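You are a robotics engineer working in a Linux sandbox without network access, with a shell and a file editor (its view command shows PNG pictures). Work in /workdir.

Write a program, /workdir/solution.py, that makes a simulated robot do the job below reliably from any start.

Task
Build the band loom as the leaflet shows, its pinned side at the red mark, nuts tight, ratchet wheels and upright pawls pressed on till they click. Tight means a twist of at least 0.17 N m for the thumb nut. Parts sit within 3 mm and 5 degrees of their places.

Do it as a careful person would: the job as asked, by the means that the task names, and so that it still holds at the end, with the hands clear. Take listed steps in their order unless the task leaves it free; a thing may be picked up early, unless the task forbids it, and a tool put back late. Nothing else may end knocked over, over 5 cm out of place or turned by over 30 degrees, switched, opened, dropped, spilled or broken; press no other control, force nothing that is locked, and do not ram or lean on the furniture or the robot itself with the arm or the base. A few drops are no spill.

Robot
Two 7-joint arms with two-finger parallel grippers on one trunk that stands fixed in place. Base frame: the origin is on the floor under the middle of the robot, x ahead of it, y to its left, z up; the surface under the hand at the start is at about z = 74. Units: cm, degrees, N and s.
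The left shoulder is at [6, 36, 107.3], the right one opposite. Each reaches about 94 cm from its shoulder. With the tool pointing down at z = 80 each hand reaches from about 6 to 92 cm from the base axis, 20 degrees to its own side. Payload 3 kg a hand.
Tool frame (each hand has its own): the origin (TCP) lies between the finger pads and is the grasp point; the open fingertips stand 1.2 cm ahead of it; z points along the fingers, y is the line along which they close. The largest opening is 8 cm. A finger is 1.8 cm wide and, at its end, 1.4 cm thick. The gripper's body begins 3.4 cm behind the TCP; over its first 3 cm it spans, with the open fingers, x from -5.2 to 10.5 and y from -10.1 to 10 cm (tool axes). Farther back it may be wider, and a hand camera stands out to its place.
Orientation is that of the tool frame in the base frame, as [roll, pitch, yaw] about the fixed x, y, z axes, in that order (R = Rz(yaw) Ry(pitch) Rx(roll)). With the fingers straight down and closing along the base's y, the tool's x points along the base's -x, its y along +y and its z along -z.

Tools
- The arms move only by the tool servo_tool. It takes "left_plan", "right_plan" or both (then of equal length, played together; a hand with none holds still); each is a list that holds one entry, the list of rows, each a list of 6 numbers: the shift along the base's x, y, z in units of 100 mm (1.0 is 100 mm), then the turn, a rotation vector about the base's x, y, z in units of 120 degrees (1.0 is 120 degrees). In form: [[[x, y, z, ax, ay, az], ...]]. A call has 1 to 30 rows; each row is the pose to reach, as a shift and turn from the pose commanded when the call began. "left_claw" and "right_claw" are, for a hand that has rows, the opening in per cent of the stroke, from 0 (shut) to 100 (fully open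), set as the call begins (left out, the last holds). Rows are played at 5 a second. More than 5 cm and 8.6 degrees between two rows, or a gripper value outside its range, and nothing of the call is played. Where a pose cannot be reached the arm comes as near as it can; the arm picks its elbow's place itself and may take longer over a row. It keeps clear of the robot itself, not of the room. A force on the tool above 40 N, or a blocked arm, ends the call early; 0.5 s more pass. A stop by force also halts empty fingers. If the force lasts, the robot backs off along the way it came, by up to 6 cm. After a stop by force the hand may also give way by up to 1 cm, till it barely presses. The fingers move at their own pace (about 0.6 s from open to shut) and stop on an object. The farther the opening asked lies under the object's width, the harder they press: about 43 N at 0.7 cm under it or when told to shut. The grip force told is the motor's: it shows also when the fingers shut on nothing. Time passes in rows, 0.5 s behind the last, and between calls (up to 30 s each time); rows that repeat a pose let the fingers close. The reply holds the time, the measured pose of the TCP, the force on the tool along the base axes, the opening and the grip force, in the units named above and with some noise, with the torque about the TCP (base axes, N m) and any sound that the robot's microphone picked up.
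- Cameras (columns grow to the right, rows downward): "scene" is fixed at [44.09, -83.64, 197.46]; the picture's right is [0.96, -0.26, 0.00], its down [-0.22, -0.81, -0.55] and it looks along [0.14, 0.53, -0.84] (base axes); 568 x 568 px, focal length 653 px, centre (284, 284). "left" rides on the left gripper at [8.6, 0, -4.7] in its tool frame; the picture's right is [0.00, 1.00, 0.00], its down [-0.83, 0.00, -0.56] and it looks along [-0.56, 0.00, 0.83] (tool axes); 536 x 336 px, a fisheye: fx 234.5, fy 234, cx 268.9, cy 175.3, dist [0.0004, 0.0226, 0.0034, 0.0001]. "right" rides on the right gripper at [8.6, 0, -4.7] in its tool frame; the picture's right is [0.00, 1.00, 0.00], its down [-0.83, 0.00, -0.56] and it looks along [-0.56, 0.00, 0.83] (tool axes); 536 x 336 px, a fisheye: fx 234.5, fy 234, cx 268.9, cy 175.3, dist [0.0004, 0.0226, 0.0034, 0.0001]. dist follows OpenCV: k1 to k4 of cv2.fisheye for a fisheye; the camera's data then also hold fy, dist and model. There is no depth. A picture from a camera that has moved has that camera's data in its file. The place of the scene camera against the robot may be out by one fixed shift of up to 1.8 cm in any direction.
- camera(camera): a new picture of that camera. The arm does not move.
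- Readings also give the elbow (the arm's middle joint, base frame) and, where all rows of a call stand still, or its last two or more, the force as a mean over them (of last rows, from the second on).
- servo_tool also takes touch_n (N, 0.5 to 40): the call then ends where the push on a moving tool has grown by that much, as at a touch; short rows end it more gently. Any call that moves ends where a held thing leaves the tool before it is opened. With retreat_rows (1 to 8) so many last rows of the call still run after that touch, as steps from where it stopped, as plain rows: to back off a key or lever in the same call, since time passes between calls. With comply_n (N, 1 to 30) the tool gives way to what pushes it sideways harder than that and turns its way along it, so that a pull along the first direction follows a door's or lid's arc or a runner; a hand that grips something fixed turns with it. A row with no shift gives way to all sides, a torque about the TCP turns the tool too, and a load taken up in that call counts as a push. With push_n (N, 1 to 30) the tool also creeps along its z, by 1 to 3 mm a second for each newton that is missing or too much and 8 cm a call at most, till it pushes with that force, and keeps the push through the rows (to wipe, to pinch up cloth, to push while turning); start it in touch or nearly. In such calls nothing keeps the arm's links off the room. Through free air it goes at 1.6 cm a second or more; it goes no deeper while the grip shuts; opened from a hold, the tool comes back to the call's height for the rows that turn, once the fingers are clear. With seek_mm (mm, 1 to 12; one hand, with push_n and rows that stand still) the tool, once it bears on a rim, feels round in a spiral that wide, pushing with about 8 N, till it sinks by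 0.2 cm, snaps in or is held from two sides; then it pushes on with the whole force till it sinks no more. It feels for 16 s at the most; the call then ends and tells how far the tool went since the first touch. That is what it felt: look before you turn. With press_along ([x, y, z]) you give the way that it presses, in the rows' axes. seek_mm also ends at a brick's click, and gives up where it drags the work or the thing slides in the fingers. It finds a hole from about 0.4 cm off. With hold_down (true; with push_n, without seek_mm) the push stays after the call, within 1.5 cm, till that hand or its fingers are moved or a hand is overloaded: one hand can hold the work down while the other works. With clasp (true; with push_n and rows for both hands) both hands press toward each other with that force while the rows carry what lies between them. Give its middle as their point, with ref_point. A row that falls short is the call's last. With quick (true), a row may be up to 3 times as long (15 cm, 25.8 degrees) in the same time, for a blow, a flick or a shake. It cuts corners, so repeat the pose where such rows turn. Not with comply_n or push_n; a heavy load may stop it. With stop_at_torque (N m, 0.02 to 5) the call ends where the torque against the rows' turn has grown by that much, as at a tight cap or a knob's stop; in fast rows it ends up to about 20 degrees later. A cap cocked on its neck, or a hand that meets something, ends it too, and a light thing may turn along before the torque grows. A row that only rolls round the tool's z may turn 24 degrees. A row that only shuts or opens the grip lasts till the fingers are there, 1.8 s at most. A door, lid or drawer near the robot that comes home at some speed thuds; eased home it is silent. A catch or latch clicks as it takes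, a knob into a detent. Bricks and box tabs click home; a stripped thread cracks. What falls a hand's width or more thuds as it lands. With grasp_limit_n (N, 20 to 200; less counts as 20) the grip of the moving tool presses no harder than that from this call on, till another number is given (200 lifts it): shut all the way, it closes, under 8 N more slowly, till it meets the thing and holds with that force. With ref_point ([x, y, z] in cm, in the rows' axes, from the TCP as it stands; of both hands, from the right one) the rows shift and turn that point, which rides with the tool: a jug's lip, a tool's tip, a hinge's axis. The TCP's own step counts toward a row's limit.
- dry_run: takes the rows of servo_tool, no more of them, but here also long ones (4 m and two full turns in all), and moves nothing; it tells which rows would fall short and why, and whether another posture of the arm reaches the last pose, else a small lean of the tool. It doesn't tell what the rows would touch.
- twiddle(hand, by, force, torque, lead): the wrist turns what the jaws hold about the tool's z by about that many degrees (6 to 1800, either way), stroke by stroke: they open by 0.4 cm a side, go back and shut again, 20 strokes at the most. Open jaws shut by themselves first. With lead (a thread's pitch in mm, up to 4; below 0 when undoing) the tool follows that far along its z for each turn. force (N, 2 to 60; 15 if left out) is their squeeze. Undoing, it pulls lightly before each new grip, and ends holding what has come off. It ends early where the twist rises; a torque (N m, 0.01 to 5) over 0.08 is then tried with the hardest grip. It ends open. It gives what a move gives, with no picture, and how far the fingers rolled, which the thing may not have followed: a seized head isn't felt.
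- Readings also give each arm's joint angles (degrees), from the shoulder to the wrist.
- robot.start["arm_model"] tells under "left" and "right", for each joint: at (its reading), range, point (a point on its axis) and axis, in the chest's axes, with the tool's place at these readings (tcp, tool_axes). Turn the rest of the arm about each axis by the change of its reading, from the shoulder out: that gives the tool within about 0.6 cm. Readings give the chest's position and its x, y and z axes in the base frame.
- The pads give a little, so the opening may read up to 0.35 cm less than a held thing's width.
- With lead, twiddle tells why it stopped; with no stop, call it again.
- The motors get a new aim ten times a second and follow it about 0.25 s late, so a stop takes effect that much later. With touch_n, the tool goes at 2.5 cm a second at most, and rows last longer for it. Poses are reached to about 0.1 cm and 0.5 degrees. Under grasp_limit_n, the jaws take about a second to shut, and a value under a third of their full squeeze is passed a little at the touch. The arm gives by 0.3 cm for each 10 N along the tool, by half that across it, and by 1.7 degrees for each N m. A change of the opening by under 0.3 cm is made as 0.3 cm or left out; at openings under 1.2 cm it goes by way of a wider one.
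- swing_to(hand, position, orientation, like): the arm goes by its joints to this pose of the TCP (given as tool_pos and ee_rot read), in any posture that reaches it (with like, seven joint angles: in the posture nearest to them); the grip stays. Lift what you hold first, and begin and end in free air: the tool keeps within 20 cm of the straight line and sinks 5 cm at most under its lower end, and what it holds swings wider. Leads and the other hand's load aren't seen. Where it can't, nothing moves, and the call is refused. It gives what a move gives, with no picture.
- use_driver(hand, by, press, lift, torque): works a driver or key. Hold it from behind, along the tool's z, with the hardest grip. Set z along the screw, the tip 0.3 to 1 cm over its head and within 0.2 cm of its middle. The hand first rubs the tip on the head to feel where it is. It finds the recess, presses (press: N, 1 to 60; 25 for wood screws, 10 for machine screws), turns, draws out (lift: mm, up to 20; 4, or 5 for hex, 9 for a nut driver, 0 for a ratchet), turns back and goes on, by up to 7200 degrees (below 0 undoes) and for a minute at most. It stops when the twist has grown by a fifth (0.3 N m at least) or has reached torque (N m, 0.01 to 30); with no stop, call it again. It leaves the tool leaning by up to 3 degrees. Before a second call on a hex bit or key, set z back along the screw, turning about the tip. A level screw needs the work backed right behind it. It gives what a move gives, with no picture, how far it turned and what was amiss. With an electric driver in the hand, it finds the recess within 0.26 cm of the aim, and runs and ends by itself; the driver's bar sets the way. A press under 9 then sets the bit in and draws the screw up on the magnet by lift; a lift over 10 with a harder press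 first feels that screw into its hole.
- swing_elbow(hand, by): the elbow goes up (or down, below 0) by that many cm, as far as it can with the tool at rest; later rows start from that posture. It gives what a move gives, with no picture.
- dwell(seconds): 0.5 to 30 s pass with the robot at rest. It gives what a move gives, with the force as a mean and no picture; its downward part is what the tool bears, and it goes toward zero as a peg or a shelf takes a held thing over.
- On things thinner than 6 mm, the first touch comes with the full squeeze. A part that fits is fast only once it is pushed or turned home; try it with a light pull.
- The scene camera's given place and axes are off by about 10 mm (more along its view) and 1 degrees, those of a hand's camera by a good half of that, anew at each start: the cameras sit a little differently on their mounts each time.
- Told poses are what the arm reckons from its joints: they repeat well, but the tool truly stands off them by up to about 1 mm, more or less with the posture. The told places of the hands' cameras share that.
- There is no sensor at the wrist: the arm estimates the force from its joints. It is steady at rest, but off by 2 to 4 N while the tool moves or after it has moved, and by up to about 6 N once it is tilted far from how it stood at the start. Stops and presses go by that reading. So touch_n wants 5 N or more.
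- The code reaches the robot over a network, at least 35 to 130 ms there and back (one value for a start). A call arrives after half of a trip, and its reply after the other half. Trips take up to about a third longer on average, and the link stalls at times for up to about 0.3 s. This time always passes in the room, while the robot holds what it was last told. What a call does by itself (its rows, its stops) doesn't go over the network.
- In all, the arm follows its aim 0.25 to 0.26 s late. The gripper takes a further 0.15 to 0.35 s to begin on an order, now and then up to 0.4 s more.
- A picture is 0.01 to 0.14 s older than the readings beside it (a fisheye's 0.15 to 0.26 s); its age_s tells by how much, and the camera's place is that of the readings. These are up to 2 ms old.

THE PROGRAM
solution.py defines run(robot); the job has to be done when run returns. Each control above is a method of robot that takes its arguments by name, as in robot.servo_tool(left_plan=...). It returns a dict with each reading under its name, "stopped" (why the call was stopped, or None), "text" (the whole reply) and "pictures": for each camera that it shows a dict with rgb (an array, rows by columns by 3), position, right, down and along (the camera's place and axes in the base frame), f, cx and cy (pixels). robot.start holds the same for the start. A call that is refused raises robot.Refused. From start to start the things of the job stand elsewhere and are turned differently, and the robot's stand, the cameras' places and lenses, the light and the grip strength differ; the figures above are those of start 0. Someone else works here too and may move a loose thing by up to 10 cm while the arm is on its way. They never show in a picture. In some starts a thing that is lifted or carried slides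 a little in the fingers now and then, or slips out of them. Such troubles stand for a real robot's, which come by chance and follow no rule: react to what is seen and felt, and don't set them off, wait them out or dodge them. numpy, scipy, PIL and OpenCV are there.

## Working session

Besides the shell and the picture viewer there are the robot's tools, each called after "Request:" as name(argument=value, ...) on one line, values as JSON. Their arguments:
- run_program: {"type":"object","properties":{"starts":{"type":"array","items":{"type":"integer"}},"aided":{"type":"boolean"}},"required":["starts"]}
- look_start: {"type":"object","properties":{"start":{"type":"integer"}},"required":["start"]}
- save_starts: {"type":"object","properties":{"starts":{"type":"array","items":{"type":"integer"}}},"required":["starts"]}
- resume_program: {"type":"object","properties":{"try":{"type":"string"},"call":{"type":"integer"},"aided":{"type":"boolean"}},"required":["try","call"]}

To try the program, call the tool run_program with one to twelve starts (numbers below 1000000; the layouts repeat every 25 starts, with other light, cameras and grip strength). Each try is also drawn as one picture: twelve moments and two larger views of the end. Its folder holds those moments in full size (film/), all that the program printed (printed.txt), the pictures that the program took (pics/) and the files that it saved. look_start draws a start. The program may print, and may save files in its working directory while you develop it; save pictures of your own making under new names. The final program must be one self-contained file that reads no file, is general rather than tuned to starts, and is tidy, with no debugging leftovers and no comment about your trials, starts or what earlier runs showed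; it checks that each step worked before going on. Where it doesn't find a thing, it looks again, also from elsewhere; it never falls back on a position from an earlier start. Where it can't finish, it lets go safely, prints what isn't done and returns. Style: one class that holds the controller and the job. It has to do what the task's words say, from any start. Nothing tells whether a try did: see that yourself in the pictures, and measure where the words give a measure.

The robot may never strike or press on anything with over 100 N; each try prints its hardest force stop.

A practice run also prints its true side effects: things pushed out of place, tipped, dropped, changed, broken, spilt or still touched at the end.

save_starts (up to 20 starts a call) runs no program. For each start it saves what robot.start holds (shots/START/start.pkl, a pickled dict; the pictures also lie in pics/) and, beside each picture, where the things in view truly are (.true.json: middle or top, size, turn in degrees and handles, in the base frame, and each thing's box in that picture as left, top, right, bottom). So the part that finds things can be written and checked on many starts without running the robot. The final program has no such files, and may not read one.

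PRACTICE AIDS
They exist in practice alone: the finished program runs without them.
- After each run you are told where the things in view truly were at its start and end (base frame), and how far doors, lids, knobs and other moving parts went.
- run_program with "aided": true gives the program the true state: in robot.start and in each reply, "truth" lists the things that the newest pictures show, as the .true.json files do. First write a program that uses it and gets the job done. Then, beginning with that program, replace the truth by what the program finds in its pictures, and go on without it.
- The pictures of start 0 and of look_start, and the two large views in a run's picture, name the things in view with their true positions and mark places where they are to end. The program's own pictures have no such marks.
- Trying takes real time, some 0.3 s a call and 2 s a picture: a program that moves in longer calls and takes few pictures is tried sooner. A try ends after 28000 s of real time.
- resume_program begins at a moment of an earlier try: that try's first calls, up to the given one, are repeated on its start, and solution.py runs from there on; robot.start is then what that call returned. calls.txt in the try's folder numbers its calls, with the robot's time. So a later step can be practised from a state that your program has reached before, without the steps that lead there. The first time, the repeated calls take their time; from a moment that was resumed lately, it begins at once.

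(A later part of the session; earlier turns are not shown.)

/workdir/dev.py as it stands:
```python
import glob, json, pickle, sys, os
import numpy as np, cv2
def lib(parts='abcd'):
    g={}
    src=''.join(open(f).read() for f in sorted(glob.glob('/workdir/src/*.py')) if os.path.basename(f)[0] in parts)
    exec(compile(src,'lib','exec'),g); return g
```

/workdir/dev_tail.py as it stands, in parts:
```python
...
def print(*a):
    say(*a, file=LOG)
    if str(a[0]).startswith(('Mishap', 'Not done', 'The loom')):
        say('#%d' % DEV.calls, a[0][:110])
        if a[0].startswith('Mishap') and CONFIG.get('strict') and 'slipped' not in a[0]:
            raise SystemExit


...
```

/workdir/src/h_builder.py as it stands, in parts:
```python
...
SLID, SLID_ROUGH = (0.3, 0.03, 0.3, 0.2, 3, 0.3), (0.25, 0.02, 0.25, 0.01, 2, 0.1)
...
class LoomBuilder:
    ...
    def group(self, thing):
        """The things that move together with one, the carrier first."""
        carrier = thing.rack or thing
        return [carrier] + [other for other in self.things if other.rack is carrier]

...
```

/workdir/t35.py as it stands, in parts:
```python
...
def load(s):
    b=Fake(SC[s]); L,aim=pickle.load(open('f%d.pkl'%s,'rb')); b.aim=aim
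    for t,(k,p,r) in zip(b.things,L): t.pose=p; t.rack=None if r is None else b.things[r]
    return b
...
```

```bash
cd /workdir && ls runs | tail -15; d=$(ls -d runs/032*); echo $d; ls runs/032*26* | head -60; cat fake.py
```

```text
030_start48
030_start49
031_start0
032_start26
032_start27
032_start29
032_start33
032_start34
032_start35
032_start37
032_start38
032_start39
032_start40
032_start48
032_start61
runs/032_start26 runs/032_start27 runs/032_start29 runs/032_start33 runs/032_start34 runs/032_start35 runs/032_start37 runs/032_start38 runs/032_start39 runs/032_start40 runs/032_start48 runs/032_start61
calls.txt
ck_00.pkl
ck_01.pkl
ck_02.pkl
ck_03.pkl
ck_04.pkl
ck_05.pkl
ck_06.pkl
ck_07.pkl
ck_08.pkl
ck_09.pkl
ck_10.pkl
ck_11.pkl
ck_12.pkl
ck_13.pkl
ck_14.pkl
ck_15.pkl
ck_16.pkl
ck_17.pkl
ck_18.pkl
ck_19.pkl
ck_20.pkl
ck_21.pkl
ck_22.pkl
ck_23.pkl
ck_24.pkl
ck_25.pkl
ck_26.pkl
ck_end.pkl
ck_rec36.pkl
ck_rec793.pkl
ck_rec912.pkl
ck_rec919.pkl
ck_site.pkl
fallen_058.pkl
fallen_058_0.jpg
fallen_058_1.jpg
fallen_058_2.jpg
film
film.png
log.txt
pics
printed.txt
solution.py
"""Offline check of the planning: a builder whose arms follow at once and whose eyes agree."""
import dev,pickle,sys,time,traceback,re
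G=dev.lib('abcdefgh'); globals().update(G)
SC=pickle.load(open('scenes25.pkl','rb'))
G['fit']=lambda *a,**k:[Record(share=1)]
class Refused(Exception): pass
class Fake(LoomBuilder):
    Refused=Refused
    def __init__(self,sc):
        self.robot=self; self.aim={'left':pointing_down((72,44,105),-180,-18),'right':pointing_down((72,-18,105),180,-18)}
        self.load=dict.fromkeys(HANDS); self.w=dict.fromkeys(HANDS,8.0); self.txt=''; self.target=0.6; self.clicked=False
        self.things=[]; rack=None; self.reply()
        for k,p in sc['things']:
            t=new_thing(k,p.copy(),rack if k in('pinned','plain','heddle','board','warp','cloth','roller') else None); self.things.append(t)
            if k in RACKED: rack=t
        self.base,self.table=self.things[0],Record(outline=sc['hull'],clutter=sc['clutter'])
    def reply(self,stopped=None):
        self.note({'stopped':stopped,'text':'heard: snap','left_joint angles':[0]*7,'right_joint angles':[0]*7}); return self.readings
    def tool(self,h): return self.aim[h]
    def width(self,h): return self.w[h]
    def survey(self): pass
    def look(self,h): return None
    def refit(self,v,t): self.target=WIDTH.get(t.kind,0.6); return True
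    def close_on(self,part,take): self.target=take.width; return super().close_on(part,take)
    def refit_load(self,h,v): pass
    def sits(self,*a): return True
    def refit_loom(self,*a): pass
    def find_part(self,part): part.lost=False; part.astray=True; part.rack=None
    def twiddle(self,**k): return self.reply('torque asked')
    def swing(self,h,goal,posture): self.aim[h]=goal; self.reply()
    def play(self,paths,rest=0,**o):
        for h,path in paths.items():
            last=self.aim[h]
            for p in path:
                g=gap(last,p); roll=np.linalg.norm(np.cross(g[3:],p[:3,2]))<0.5
                if np.linalg.norm(g[:3])>5 or np.linalg.norm(g[3:])>(24 if roll else 8.6): self.txt+=' BIGSTEP'
                if p[2,2]<-.5 and arm_of(h,p).length>STRETCH+.6: self.txt+=' FAR'
                if not points_ahead(p) and not points_ahead(last) and abs(arm_of(h,p).spin-arm_of(h,last).spin)>90: self.txt+=' WRAP'
                if len(paths)==1:
                    r=room(hand_shape(round(self.w[h],1)),p,self.hand_points(OTHER[h]))
                    if r<0.1: self.txt+=' HANDS'
                last=p
            self.aim[h]=path[-1]
            if h+'_claw' in o: self.w[h]=o[h+'_claw']/12.5 or self.target
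        self.reply(); return True
    def pick(self,part,plan):
        z=(part.pose@plan.take.hold)[:3,2]
        self.txt+=' %s:%s%.0f'%(part.kind[:3],plan.take.hand[0].upper(),np.degrees(np.arccos(min(1,-z[2]))))
        return super().pick(part,plan)
    def take_over(self,part,plan): self.txt+='=PASS'; super().take_over(part,plan)
    def drag(self,part):
        plan=plan_drag(part,self.things,self.table); self.txt+=' DRAG'; super().drag(part); part.pose=moved(part.pose,plan[2])
    def set_down(self,h,g): self.txt+='>(%.0f,%.0f)'%tuple(g[:2,3]); super().set_down(h,g)
    def slide_base(self,path):
        super().slide_base(path); self.txt+=' slide(%.0f,%.0f,%.0f)'%(*self.base.pose[:2,3],heading(self.base.pose))
def tidy(t): return re.sub(r'( (FAR|HANDS|WRAP|BIGSTEP))\1+',r'\1+',t)
if __name__=='__main__':
  for s in [int(a) for a in sys.argv[1:]] or sorted(SC):
    b=Fake(SC[s]); t0=time.time()
    try:
        b.prepare_site()
        for st in STEPS: b.assemble(*st)
    except Exception as e:
        b.txt+=' FAIL '+repr(e)
        if not isinstance(e,RuntimeError): traceback.print_exc(limit=-3)
    print(s,'%.0fs'%(time.time()-t0),tidy(b.txt),flush=True)
```

```bash
cd /workdir && awk '/== 23/,/== 25/' runs/032_start26/log.txt | cut -c1-330 | head -70
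```

```text
== 23: call 704 t=1379 cpu=57
   step tighten nut
   #708 best122 of 1 (base) share 0.73 n512 step [0.03, -0.02, 0.1, 0.03, 0.01, -0.52]
   #708 colour nut 0.94 n76
   #711 closed True w2.41
   #714 twiddle {'hand': 'left', 'by': 45, 'force': 50, 'torque': 0.27} stop=- l p[64.03, 13.36, 87.35] F[-0.7, 0.8, 0.1] w3.70
   #714 TEXT fingers rolled: 45.0 | strokes: 1
   #725 servo_tool {'stop_at_torque': 0.3} stop=stopped in row 4 (left hand): the torque grew by the amount asked; the l p[63.97, 13.44, 87.29] F[-2.6, 0.1, -0.4] w2.38
   #728 twiddle {'hand': 'left', 'by': 45, 'force': 50, 'torque': 0.27} stop=- l p[63.98, 13.39, 87.34] F[0.4, -1.1, -0.8] w3.72
   #728 TEXT fingers rolled: 45.0 | strokes: 1
   #733 servo_tool {'stop_at_torque': 0.3} stop=stopped in row 3 (left hand): the torque grew by the amount asked; the l p[64.04, 13.36, 87.38] F[-0.9, -0.4, -0.4] w2.39
   #736 twiddle {'hand': 'left', 'by': 45, 'force': 50, 'torque': 0.27} stop=- l p[63.96, 13.39, 87.35] F[-1.0, -0.9, 0.9] w3.72
   #736 TEXT fingers rolled: 45.0 | strokes: 1
   #747 servo_tool {'stop_at_torque': 0.3} stop=stopped in row 4 (left hand): the torque grew by the amount asked; the l p[64.01, 13.45, 87.34] F[-0.4, 0.6, 0.8] w2.38
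   #750 twiddle {'hand': 'left', 'by': 45, 'force': 50, 'torque': 0.27} stop=- l p[63.93, 13.43, 87.38] F[-0.9, -0.2, 1.7] w3.72
   #750 TEXT fingers rolled: 45.0 | strokes: 1
   #755 servo_tool {'stop_at_torque': 0.3} stop=stopped in row 5 (left hand): the torque grew by the amount asked; the l p[64.1, 13.44, 87.34] F[-1.6, 0.5, -0.2] w2.38
   #758 twiddle {'hand': 'left', 'by': 45, 'force': 50, 'torque': 0.27} stop=- l p[64.05, 13.38, 87.36] F[0.6, -1.5, -0.4] w3.69
   #758 TEXT fingers rolled: 45.0 | strokes: 2
   #763 servo_tool {'stop_at_torque': 0.3} stop=stopped in row 3 (left hand): the torque grew by the amount asked; the l p[64.04, 13.38, 87.3] F[-0.7, -0.2, 0.1] w2.43
   #766 twiddle {'hand': 'left', 'by': 45, 'force': 50, 'torque': 0.27} stop=- l p[64.09, 13.4, 87.34] F[-1.0, -0.4, -0.7] w3.72
   #766 TEXT fingers rolled: 45.0 | strokes: 2
   #777 servo_tool {'stop_at_torque': 0.3} stop=stopped in row 5 (left hand): the torque grew by the amount asked; the l p[63.97, 13.46, 87.37] F[-2.0, 0.4, 2.1] w2.38
   #780 twiddle {'hand': 'left', 'by': 45, 'force': 50, 'torque': 0.27} stop=- l p[63.99, 13.35, 87.38] F[-1.4, -0.4, -1.0] w3.70
   #780 TEXT fingers rolled: 45.0 | strokes: 2
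   #785 servo_tool {'stop_at_torque': 0.3} stop=stopped in row 3 (left hand): the torque grew by the amount asked; the l p[64.0, 13.37, 87.31] F[1.6, 0.6, -0.9] w2.38
   #788 twiddle {'hand': 'left', 'by': 45, 'force': 50, 'torque': 0.27} stop=- l p[63.92, 13.39, 87.46] F[-1.9, -1.4, -0.1] w3.72
   #788 TEXT fingers rolled: 45.0 | strokes: 2
   #793 servo_tool {'stop_at_torque': 0.3} stop=stopped in row 4 (left hand): the torque grew by the amount asked; the l p[63.93, 13.31, 87.27] F[-0.5, -1.1, 0.3] w2.39
Mishap: a nut does not come tight.
== rec793: call 793 t=1603 cpu=58
   #797 swing_to {'hand': 'left', 'position': [48.0, 47.0, 105.0], 'orientation': [180, 0, 180], 'like': [-6, -18, -6, 140, -3, 58, -10]} stop=- l p[48.0, 46.99, 105.02] F[-0.5, 0.0, 1.6] w3.59
   FIND AGAIN base
   #800 best123 of 1 (base) share 0.87 n1132 step [-0.01, 0.14, -0.14, -0.08, 0.11, 0.09]
   #800 colour base 0.65 n782
   found base moved [-0.0, 0.1, -0.1, -0.1, 0.1, 0.1]
== 23: call 800 t=1615 cpu=58
   step tighten nut
   #804 best124 of 1 (base) share 0.73 n515 step [-0.0, 0.08, 0.07, 0.01, -0.0, -0.23]
   #804 colour nut 0.96 n77
   #807 closed True w2.36
   #810 twiddle {'hand': 'left', 'by': 45, 'force': 50, 'torque': 0.27} stop=the twist at the wrist rose to the torque asked for l p[64.08, 13.6, 87.29] F[-0.9, -0.8, 1.1] w3.76
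   #810 TEXT fingers rolled: 1.0 | strokes: 2 | stopped: the twist at the wrist rose to the torque asked for
== 24: call 812 t=1647 cpu=58
   step tighten nut
   #815 best125 of 1 (base) share 0.68 n622 step [0.01, -0.0, -0.06, -0.08, -0.01, 0.14]
   #815 colour nut 0.98 n80
   #818 closed True w2.41
   #821 twiddle {'hand': 'left', 'by': 45, 'force': 50, 'torque': 0.27} stop=the twist at the wrist rose to the torque asked for l p[54.59, 13.61, 87.37] F[-0.3, 0.9, -0.9] w3.78
   #821 TEXT fingers rolled: 19.0 | strokes: 2 | stopped: the twist at the wrist rose to the torque asked for
== 25: call 823 t=1680 cpu=59
```

```bash
cd /workdir && for s in 26 27 29 33 34 35 37 38 39 48 61; do echo -n "$s: "; awk '/== 19/,/== 25/' runs/032_start$s/log.txt | grep -E "^== |TEXT fingers|stop_at_torque" | sed -E 's/.*== ([0-9rec]+):.*/| \1/; s/.*fingers rolled: ([0-9.-]+) \| strokes: ([0-9]+) \| stopped: the twist at the wrist rose to the torque.*/T\1/; s/.*fingers rolled: ([0-9.-]+) \| strokes: ([0-9]+)$/t\1/; s/.*fingers rolled: ([0-9.-]+) \| strokes: ([0-9]+) \| stopped: (.*)/X\1(\3)/; s/.*stopped in row ([0-9]+).*/s\1/' | tr '\n' ' '; echo; done; sed -n 1,5p runs/032_start26/calls.txt | cut -c1-250
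```

```text
26: | 19 s5 T29.0 | 20 s5 T2.0 | 21 s5 T15.0 | 22 s5 T19.0 | 23 t45.0 s4 t45.0 s3 t45.0 s4 t45.0 s5 t45.0 s3 t45.0 s5 t45.0 s3 t45.0 s4 | rec793 | 23 T1.0 | 24 T19.0 | 25 
27: | 19 s5 T19.0 | 20 s4 T1.0 | 21 s5 T10.0 | 22 s3 T32.0 | 23 T20.0 | 24 T15.0 | 25 
29: | 19 s5 T1.0 | 20 s5 T2.0 | 21 s5 T20.0 | 22 s4 T10.0 | 23 T1.0 | 24 T19.0 | 25 
33: | 19 s5 T19.0 | 20 T15.0 | 21 s3 T19.0 | 22 s5 t45.0 s3 t45.0 s3 T10.0 | 23 t45.0 s3 T19.0 | 24 T19.0 | 25 
34: | 19 s5 T1.0 | 20 s4 T10.0 | 21 s5 T1.0 | 22 s4 T25.0 | 23 T1.0 | 24 T1.0 | 25 
35: | 19 s5 T1.0 | 20 s4 T1.0 | 21 s6 T1.0 | 22 s4 t45.0 s4 T20.0 | 23 T1.0 | 24 T1.0 | 25 
37: | 19 s5 T2.0 | 20 s4 t45.0 s4 T19.0 | 21 s5 t45.0 s3 T10.0 | 22 s2 T10.0 | 23 T16.0 | 24 t45.0 s5 T1.0 | 25 
38: | 19 s4 T21.0 | 20 s5 t45.0 s3 T20.0 | 21 s5 T16.0 | 22 s4 T10.0 | 23 T1.0 | 24 T19.0 | 25 
39: | 19 s5 t45.0 s3 T2.0 | 20 s4 T32.0 | 21 s8 T19.0 | 22 s7 t45.0 s4 t45.0 s3 T1.0 | 23 T2.0 | 24 T19.0 | 25 
48: | 19 s4 T15.0 | 20 s2 t45.0 s3 T2.0 | 21 s5 T19.0 | 22 s5 t45.0 s4 T15.0 | 23 T16.0 | 24 T20.0 | 25 
61: | 19 s6 T15.0 | 20 s8 T1.0 | 21 s5 T1.0 | 22 s5 T20.0 | 23 T1.0 | 24 T1.0 | 25 
1 1.3 s servo_tool
2 3.6 s servo_tool
3 4.7 s dwell
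4 4.8 s camera
5 5.8 s dwell
```

```bash
cd /workdir && cat > post.py <<'E'
import pickle,sys,glob,dev
globals().update(dev.lib('abcdefgh'))
for s in sys.argv[1:]:
    print(s)
    for k in range(0,29):
        try: st,c=pickle.load(open(glob.glob('runs/%s/ck_%02d.pkl'%(s,k))[0],'rb'))
        except Exception as e: continue
        r=st['readings']
        print('  ',k,[int(x) for x in r['left_joint angles']],[int(x) for x in r['left_elbow']],'|',[int(x) for x in r['right_joint angles']],[int(x) for x in r['right_elbow']])
E
python3 post.py 032_start26 032_start38; python3 -c "
import pickle
st=pickle.load(open('shots/0/start.pkl','rb'))
for h in ('left','right'): print(h, st['arm_model'][h]['range'])"
```

```text
032_start26
   0 [27, 13, -2, 129, 0, 36, -5] [20, 29, 136] | [0, 12, 21, 132, -7, 35, 27] [20, -33, 136]
   1 [31, 26, 6, 112, -4, 41, -48] [23, 24, 131] | [-16, -18, 2, 141, 1, 56, -15] [4, -35, 139]
   2 [33, 45, 5, 79, -5, 55, -49] [29, 19, 123] | [-16, -18, 2, 141, 1, 56, -15] [4, -35, 139]
   3 [-26, -18, 11, 141, 4, 56, -17] [4, 33, 139] | [10, 24, 11, 120, -8, 34, 27] [25, -30, 132]
   4 [-25, -18, 10, 141, 4, 57, -17] [4, 33, 139] | [35, 43, 6, 87, -6, 49, 44] [27, -19, 124]
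   5 [12, 28, 25, 101, -14, 53, 44] [26, 27, 131] | [0, -19, -14, 141, -5, 56, -10] [3, -38, 139]
   6 [-18, -18, 4, 141, 1, 56, -15] [4, 34, 139] | [33, 52, 17, 67, -35, 88, -123] [29, -17, 120]
   7 [-18, -18, 4, 141, 1, 56, -15] [4, 34, 139] | [5, 22, 17, 122, 48, 31, -19] [25, -31, 133]
   8 [-18, -18, 3, 141, 1, 56, -15] [4, 34, 139] | [36, 64, 4, 43, 0, 95, 41] [31, -16, 113]
   9 [-18, -18, 3, 141, 1, 56, -15] [4, 34, 139] | [14, 20, 8, 123, 14, 32, 9] [23, -30, 134]
   10 [11, 35, 22, 96, -16, 51, -49] [29, 28, 128] | [-5, -18, -8, 141, -2, 56, -12] [3, -37, 139]
   11 [16, 28, 25, 108, -15, 45, -40] [25, 26, 131] | [-5, -18, -8, 141, -2, 56, -12] [3, -37, 139]
   12 [-16, -18, 1, 141, 0, 56, -15] [4, 35, 139] | [29, 50, 15, 65, -12, 65, -44] [30, -19, 121]
   13 [-27, 37, 54, 107, -37, 55, -71] [29, 40, 129] | [-6, -18, -7, 141, -2, 56, -12] [3, -36, 139]
   14 [-65, -27, 47, 140, 23, 60, -33] [7, 24, 137] | [10, 21, 8, 112, -4, 45, -39] [24, -31, 133]
   15 [-65, -27, 47, 140, 22, 60, -33] [7, 24, 138] | [22, 22, -4, 112, 2, 45, 0] [24, -29, 133]
   16 [-65, -27, 47, 140, 22, 60, -32] [7, 24, 138] | [33, 35, 14, 91, -9, 54, -39] [25, -20, 128]
   17 [-114, -14, 139, 129, 14, 40, -190] [16, 25, 136] | [-2, -18, -11, 141, -4, 56, -10] [3, -37, 139]
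   18 [-140, 29, 128, 140, -25, 61, 5] [1, 48, 137] | [13, 8, 8, 132, -2, 39, -36] [18, -31, 137]
   19 [-139, 29, 128, 140, -25, 61, 6] [1, 48, 137] | [28, 9, -6, 132, 1, 38, 0] [17, -30, 137]
   20 [-109, -37, 124, 108, 38, 54, -97] [20, 16, 129] | [8, -19, -22, 141, -8, 57, -7] [3, -39, 139]
   21 [-81, -39, 60, 139, 36, 67, -43] [10, 18, 134] | [51, 26, -35, 112, 20, 47, -43] [22, -23, 132]
   22 [-82, -39, 104, 126, 48, 54, -98] [11, 13, 130] | [36, -27, -47, 140, -22, 60, 3] [1, -46, 137]
   23 [-7, -18, -7, 141, -2, 56, -12] [3, 36, 139] | [147, -24, -109, 118, -28, 56, 19] [23, -37, 134]
   24 [-12, 28, 36, 110, -22, 48, -34] [27, 35, 132] | [55, -42, -62, 138, -39, 69, 16] [1, -55, 133]
   25 [-24, 16, 49, 129, -18, 41, -54] [21, 36, 136] | [55, -42, -62, 138, -39, 69, 16] [1, -55, 133]
   26 [-51, -22, 35, 141, 14, 57, -26] [5, 28, 139] | [-6, -18, -8, 141, -3, 56, -12] [3, -36, 139]
032_start38
   0 [31, 18, 0, 121, 0, 39, 1] [21, 26, 134] | [6, 9, 6, 136, -2, 34, -15] [18, -33, 137]
   1 [34, 34, 9, 99, -7, 46, -42] [25, 20, 128] | [-8, -18, -6, 141, -2, 56, -13] [3, -36, 139]
   2 [-19, -18, 4, 141, 1, 56, -16] [4, 34, 139] | [12, 3, 13, 126, -1, 49, 0] [15, -31, 138]
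   3 [-19, -18, 4, 141, 1, 56, -16] [4, 34, 139] | [9, 21, 5, 126, -3, 32, 18] [24, -32, 133]
   4 [-46, -21, 29, 141, 12, 57, -24] [5, 29, 139] | [31, 35, 4, 101, -3, 42, 38] [27, -22, 128]
   5 [10, 40, 38, 87, -27, 61, 54] [30, 26, 127] | [1, -18, -15, 141, -5, 57, -10] [3, -38, 139]
   6 [-36, -19, 20, 141, 8, 57, -21] [5, 31, 139] | [28, 41, 13, 86, -33, 79, -124] [28, -21, 125]
   7 [-36, -19, 20, 141, 8, 57, -21] [5, 31, 139] | [5, 18, 10, 126, 51, 35, -27] [23, -33, 134]
   8 [-36, -19, 20, 141, 8, 57, -21] [5, 31, 139] | [39, 34, -2, 96, -9, 56, 42] [25, -20, 128]
   9 [-36, -19, 20, 141, 8, 57, -21] [5, 31, 139] | [13, 16, 1, 127, 20, 33, -1] [22, -31, 135]
   10 [18, 55, 34, 66, -31, 68, -37] [32, 22, 119] | [-1, -18, -12, 141, -4, 57, -11] [3, -37, 139]
   11 [13, 41, 37, 92, -28, 55, -29] [29, 24, 126] | [-1, -18, -12, 141, -4, 57, -11] [3, -37, 139]
   12 [-31, -18, 16, 141, 6, 57, -19] [4, 32, 139] | [28, 39, 9, 83, -7, 58, -50] [28, -22, 126]
   13 [-23, 50, 63, 98, -49, 64, -65] [33, 39, 124] | [-1, -18, -13, 141, -4, 56, -10] [3, -37, 139]
   14 [-131, 35, 121, 139, -32, 65, 11] [1, 51, 135] | [9, 18, 1, 116, 0, 44, -48] [23, -32, 134]
   15 [-130, 35, 121, 139, -33, 65, 11] [1, 52, 135] | [23, 19, -12, 116, 6, 44, -2] [23, -30, 134]
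   16 [-130, 36, 121, 139, -33, 65, 11] [1, 52, 135] | [29, 26, 12, 104, -7, 49, -45] [23, -23, 131]
   17 [-94, -28, 123, 120, 31, 48, -114] [14, 17, 133] | [-2, -18, -11, 141, -4, 56, -10] [3, -37, 139]
   18 [-78, -35, 58, 139, 33, 65, -41] [9, 20, 135] | [9, 5, 4, 136, -1, 37, -45] [16, -33, 138]
   19 [-78, -35, 58, 139, 33, 65, -41] [9, 20, 135] | [24, 5, -10, 136, 1, 37, 1] [16, -32, 137]
   20 [-105, -44, 123, 99, 42, 59, -100] [19, 13, 126] | [11, -20, -24, 141, -9, 57, -6] [2, -40, 139]
   21 [-84, -42, 62, 138, 39, 69, -45] [11, 16, 133] | [37, 20, -26, 117, 13, 44, -27] [22, -28, 134]
   22 [-80, -47, 105, 117, 54, 61, -101] [9, 10, 127] | [24, -23, -37, 141, -16, 58, -1] [2, -43, 138]
   23 [-91, -51, 65, 137, 47, 76, -51] [14, 13, 129] | [93, 31, -79, 134, 43, 48, -62] [12, -17, 133]
   24 [-96, -62, 104, 97, 64, 73, -81] [16, 7, 119] | [97, 40, -118, 139, 37, 68, -44] [10, -17, 133]
   25 [-77, -58, 98, 116, 64, 69, -106] [8, 7, 122] | [97, 40, -118, 139, 37, 68, -44] [10, -17, 133]
left [[-164.0, 164.0], [-99.0, 99.0], [-164.0, 164.0], [6.0, 174.0], [-164.0, 164.0], [-33.0, 179.0], [-209.0, 119.0]]
right [[-164.0, 164.0], [-99.0, 99.0], [-164.0, 164.0], [6.0, 174.0], [-164.0, 164.0], [-33.0, 179.0], [-209.0, 119.0]]
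```

```bash
cd /workdir && for s in 26 27 29 33 34 35 37 38 39 40 48 61; do python3 - <<E
import re
T={}
for l in open('runs/032_start$s/calls.txt'):
    a=l.split(); T[int(a[0])]=float(a[1])
last=None; out=[]
for l in open('runs/032_start$s/log.txt'):
    m=re.match(r'\s+#(\d+) closed True',l)
    if m: last=int(m.group(1)); seen=False
    m=re.match(r'\s+#(\d+) (\w+) .*(held thing|left the)',l)
    if m and last and 'TEXT' not in l: out.append('%s@%s +%.1fs'%(m.group(2)[:5],m.group(1),T[int(m.group(1))]-T[last]))
    m=re.match(r'\s+LOST (\w+) at (\[.*?\])',l)
    if m: out.append('LOST %s %s;'%m.groups())
    m=re.match(r'\s+#(\d+) held (\w+) (.*) SLID',l)
    if m and not seen: out.append('slid %s %s +%.0fs;'%(m.group(2),m.group(3),T[int(m.group(1))]-T[last])); seen=True
print($s,' '.join(out))
E
done; grep -n -B12 -A6 "Mishap" runs/032_start37/log.txt | tail -60 | cut -c1-260
```

```text
26 servo@36 +9.6s LOST rail [72.0, 69.0, 78.2]; slid board [-0.28, 0.0, 0.06, -0.01, 9.19, 0.08] +10s; slid board [0.86, 0.01, 0.77, -0.05, -0.86, 0.05] +10s; slid wheel [0.02, 0.04, -0.09, -0.02, 4.36, 0.08] +1s;
27 
29 slid roller [0.06, -0.01, 0.18, -0.05, 9.12, -0.07] +12s; servo@295 +1.4s LOST rail [71.9, 60.0, 76.5]; slid rail [0.97, 0.05, 0.15, -0.01, 1.94, -0.24] +9s; slid wheel [-0.06, -0.04, -0.05, 0.01, 3.91, -0.1] +25s; slid wheel [0.26, -0.1, -0.23, 0.01, 4.85, 0.0] +3s;
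33 slid plain [0.29, 0.01, 2.24, -0.01, -0.08, 0.26] +9s; slid board [-0.0, 0.05, 0.48, 0.04, -1.13, 0.08] +8s; slid wheel [-0.02, 0.09, 0.35, -0.01, 5.28, 0.03] +1s;
34 slid roller [0.2, -0.02, 0.17, -0.0, 6.54, 0.29] +8s;
35 
37 servo@309 +2.6s LOST rail [72.1, 54.0, 82.5]; slid pawl [-0.08, 0.08, -0.09, -0.48, -2.53, -6.46] +1s; servo@966 +2.0s LOST pawl [61.3, 32.1, 76.9]; slid pawl [0.06, 0.1, -0.01, -0.14, -3.31, -7.0] +1s; swing@1046 +13.3s slid pawl [0.05, 0.06, -1.0, 0.05, -13.08, -0.35] +1s;
38 servo@53 +2.8s LOST rail [56.7, -12.2, 88.3]; slid board [0.04, 0.04, -0.15, -0.12, -24.2, -0.54] +23s;
39 slid board [0.11, 0.01, -0.2, -0.04, -26.24, 0.05] +21s; slid board [0.06, -0.01, 0.77, -0.03, 2.69, 0.08] +10s; servo@190 +5.5s LOST board [78.8, -1.7, 91.8]; servo@225 +2.2s LOST board [76.8, 8.7, 76.7]; slid warp [-0.07, -0.07, -0.24, -0.0, 8.69, -0.2] +29s; servo@853 +1.4s LOST wheel [88.4, -36.4, 76.4]; slid pawl [-0.01, 0.05, -0.25, 0.37, -0.79, -5.2] +24s;
40 servo@198 +2.6s LOST heddle [68.4, 29.3, 85.3];
48 slid roller [-0.33, -0.02, -0.1, -0.08, 4.21, 0.12] +12s;
61 slid cloth [-0.08, -0.03, -0.08, 0.01, 9.39, 0.11] +28s;
501-   #993 best160 of 1 (base) share 0.88 n1358 step [0.01, -0.01, 0.02, 0.05, -0.06, 0.01]
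--
507-   #998 best161 of 1 (pawl) share 0.97 n85 step [-0.05, -0.02, 0.01, -0.0, 0.01, -0.22]
508-   #998 colour pawl 0.96 n554
509-   #1001 closed True w1.72
510-   #1005 swing_to {'hand': 'left', 'position': [54.0, 8.0, 104.0], 'orientation': [180, -90, 0], 'like': [45, 5, 0, 145, -130, 68, -18]} stop=- l p[54.01, 7.99, 104.05] F[0.0, -2.0, 1.6] w1.71
511-   #1009 best162 of 1 (base) share 0.77 n883 step [-0.03, 0.03, 0.11, -0.01, 0.07, -0.27]
512-   #1009 colour rail 0.90 n270
513-   #1012 closed True w1.44
514-   #1014 fit163 (pawl) share 0.29 n31 step [0.19, -0.02, -0.08, -0.0, -0.08, -0.08]
515-   #1014 best164 of 75 (pawl) share 0.87 n103 step [-0.13, 0.13, 0.07, -0.14, -3.23, -6.93]
516-   #1014 best165 of 1 (pawl) share 0.86 n101 step [-0.01, 0.01, 0.01, 0.02, -0.56, -0.3]
517-   #1014 held pawl [0.06, 0.1, -0.01, -0.14, -3.31, -7.0] SLID
518-   #1014 fit166 base share 0.89 n441 step [0.06, -0.03, -0.12, 0.04, 0.01, 0.11]
519:Mishap: the pawl has slid in the fingers.
520-== rec1014: call 1014 t=2052 cpu=82
521-   #1021 swing_to {'hand': 'left', 'position': [48.0, 47.0, 105.0], 'orientation': [180, 0, 180], 'like': [-6, -18, -6, 140, -3, 58, -10]} stop=- l p[48.0, 47.0, 105.01] F[0.3, -0.1, 0.5] w1.71
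522-   #1025 fit167 (pawl) share 0.62 n77 step [0.19, -0.01, -0.02, 0.0, -0.01, -0.23]
523-   #1025 best168 of 75 (pawl) share 0.85 n110 step [-0.07, 0.05, 0.05, 0.3, -4.01, -2.12]
524-   #1025 best169 of 1 (pawl) share 0.85 n109 step [-0.0, 0.0, 0.0, 0.02, -0.05, -0.02]
525-   #1025 held pawl [0.12, 0.03, 0.03, 0.3, -4.02, -2.35] SLID
--
535-   #1042 closed True w1.72
536-   #1046 swing_to {'hand': 'left', 'position': [54.0, 8.0, 104.0], 'orientation': [180, -90, 0], 'like': [45, 5, 0, 145, -130, 68, -18]} stop=stopped (left hand): the held thing left the tool; the commanded pose  l p[54.06, 8.0, 103.97] F[0.9, -0.9, 1.4] w
537-   #1046 TEXT heard: thud | stopped (left hand): the held thing left the tool; the commanded pose is now the measured one
538-   #1047 TEXT heard: thud
539-   #1050 best172 of 1 (base) share 0.75 n851 step [-0.01, -0.03, 0.13, -0.01, 0.05, -0.24]
540-   #1050 colour rail 0.89 n270
541-   #1053 closed True w1.44
542-   #1055 fit173 (pawl) share 0.22 n17 step [-0.17, 0.04, -0.02, 0.01, -0.05, 0.03]
543-   #1055 best174 of 75 (pawl) share 0.44 n31 step [0.22, 0.02, -0.98, 0.04, -13.03, -0.38]
544-   #1055 best175 of 75 (pawl) share 0.48 n33 step [-0.03, -0.0, 0.02, 0.04, -0.27, -0.04]
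545-   #1055 held pawl [0.05, 0.06, -1.0, 0.05, -13.08, -0.35] SLID
546-   #1055 fit176 base share 0.89 n473 step [0.03, -0.0, -0.15, 0.02, 0.01, 0.14]
547:Mishap: the pawl has slid in the fingers.
548-== rec1055: call 1055 t=2145 cpu=87
549-   #1062 swing_to {'hand': 'left', 'position': [48.0, 47.0, 105.0], 'orientation': [180, 0, 180], 'like': [-6, -18, -6, 140, -3, 58, -10]} stop=- l p[47.96, 47.0, 105.03] F[-0.3, -0.8, 0.4] w0.00
550-   #1066 fit177 (pawl) share 0.37 n25 step [0.03, 0.02, 0.0, 0.01, 0.1, -0.01]
551-   #1066 best178 of 75 (pawl) share 0.37 n25 step [-0.02, -0.01, 0.01, -0.09, 0.62, 0.31]
552-   #1066 held pawl [0.03, 0.02, 0.0, 0.01, 0.1, -0.01] SLID
553-   #1068 servo_tool {'touch_n': 6} stop=stopped in row 5 (left hand): the force on the tool changed by as much l p[74.79, -2.98, 75.4] F[0.1, -2.0, 1.7] w0.00
554-   FIND PART pawl [75.09, -3.03, 74.02] rpy [-0.0, -0.0, 0.3]
555-   #1090 fallen pawl share 0.48 from [93.48, -14.09, 83.55] rpy [-170.1, 44.1, -17.8] to [92.31, -13.73, 83.04] rpy [-3.2, 40.7, -23.7]
556-   #1090 colour pawl 0.28 n2302
557-   #1123 fallen pawl share 0.27 from [101.33, 32.03, 84.75] rpy [97.1, 17.4, 45.3] to [101.7, 32.77, 84.47] rpy [-18.5, -0.0, -41.8]
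558:Mishap: the pawl cannot be found.
559-== rec1123: call 1123 t=2274 cpu=97
560-   FIND PART pawl [101.7, 32.77, 84.47] rpy [-18.5, -0.0, -41.8]
561-   #1142 fallen pawl share 0.57 from [114.37, 44.35, 78.98] rpy [82.3, -18.4, -141.8] to [112.85, 45.11, 80.24] rpy [-15.9, 15.4, -52.0]
562-   #1142 colour pawl 0.77 n2216
563-   FIND AGAIN base
564-   #1146 best179 of 1 (base) share 0.88 n1345 step [0.0, 0.03, 0.03, 0.02, -0.03, 0.07]
565-   #1146 colour base 0.69 n734
566-   found base moved [0.0, 0.0, 0.0, 0.0, -0.0, 0.1]
567-== 28: call 1146 t=2324 cpu=100
568-   step press on pawl
569-   DRAG pawl
570:Mishap: the pawl is out of reach.
571-Not done: press on pawl.
572-== end: call 1147 t=2330 cpu=103
```

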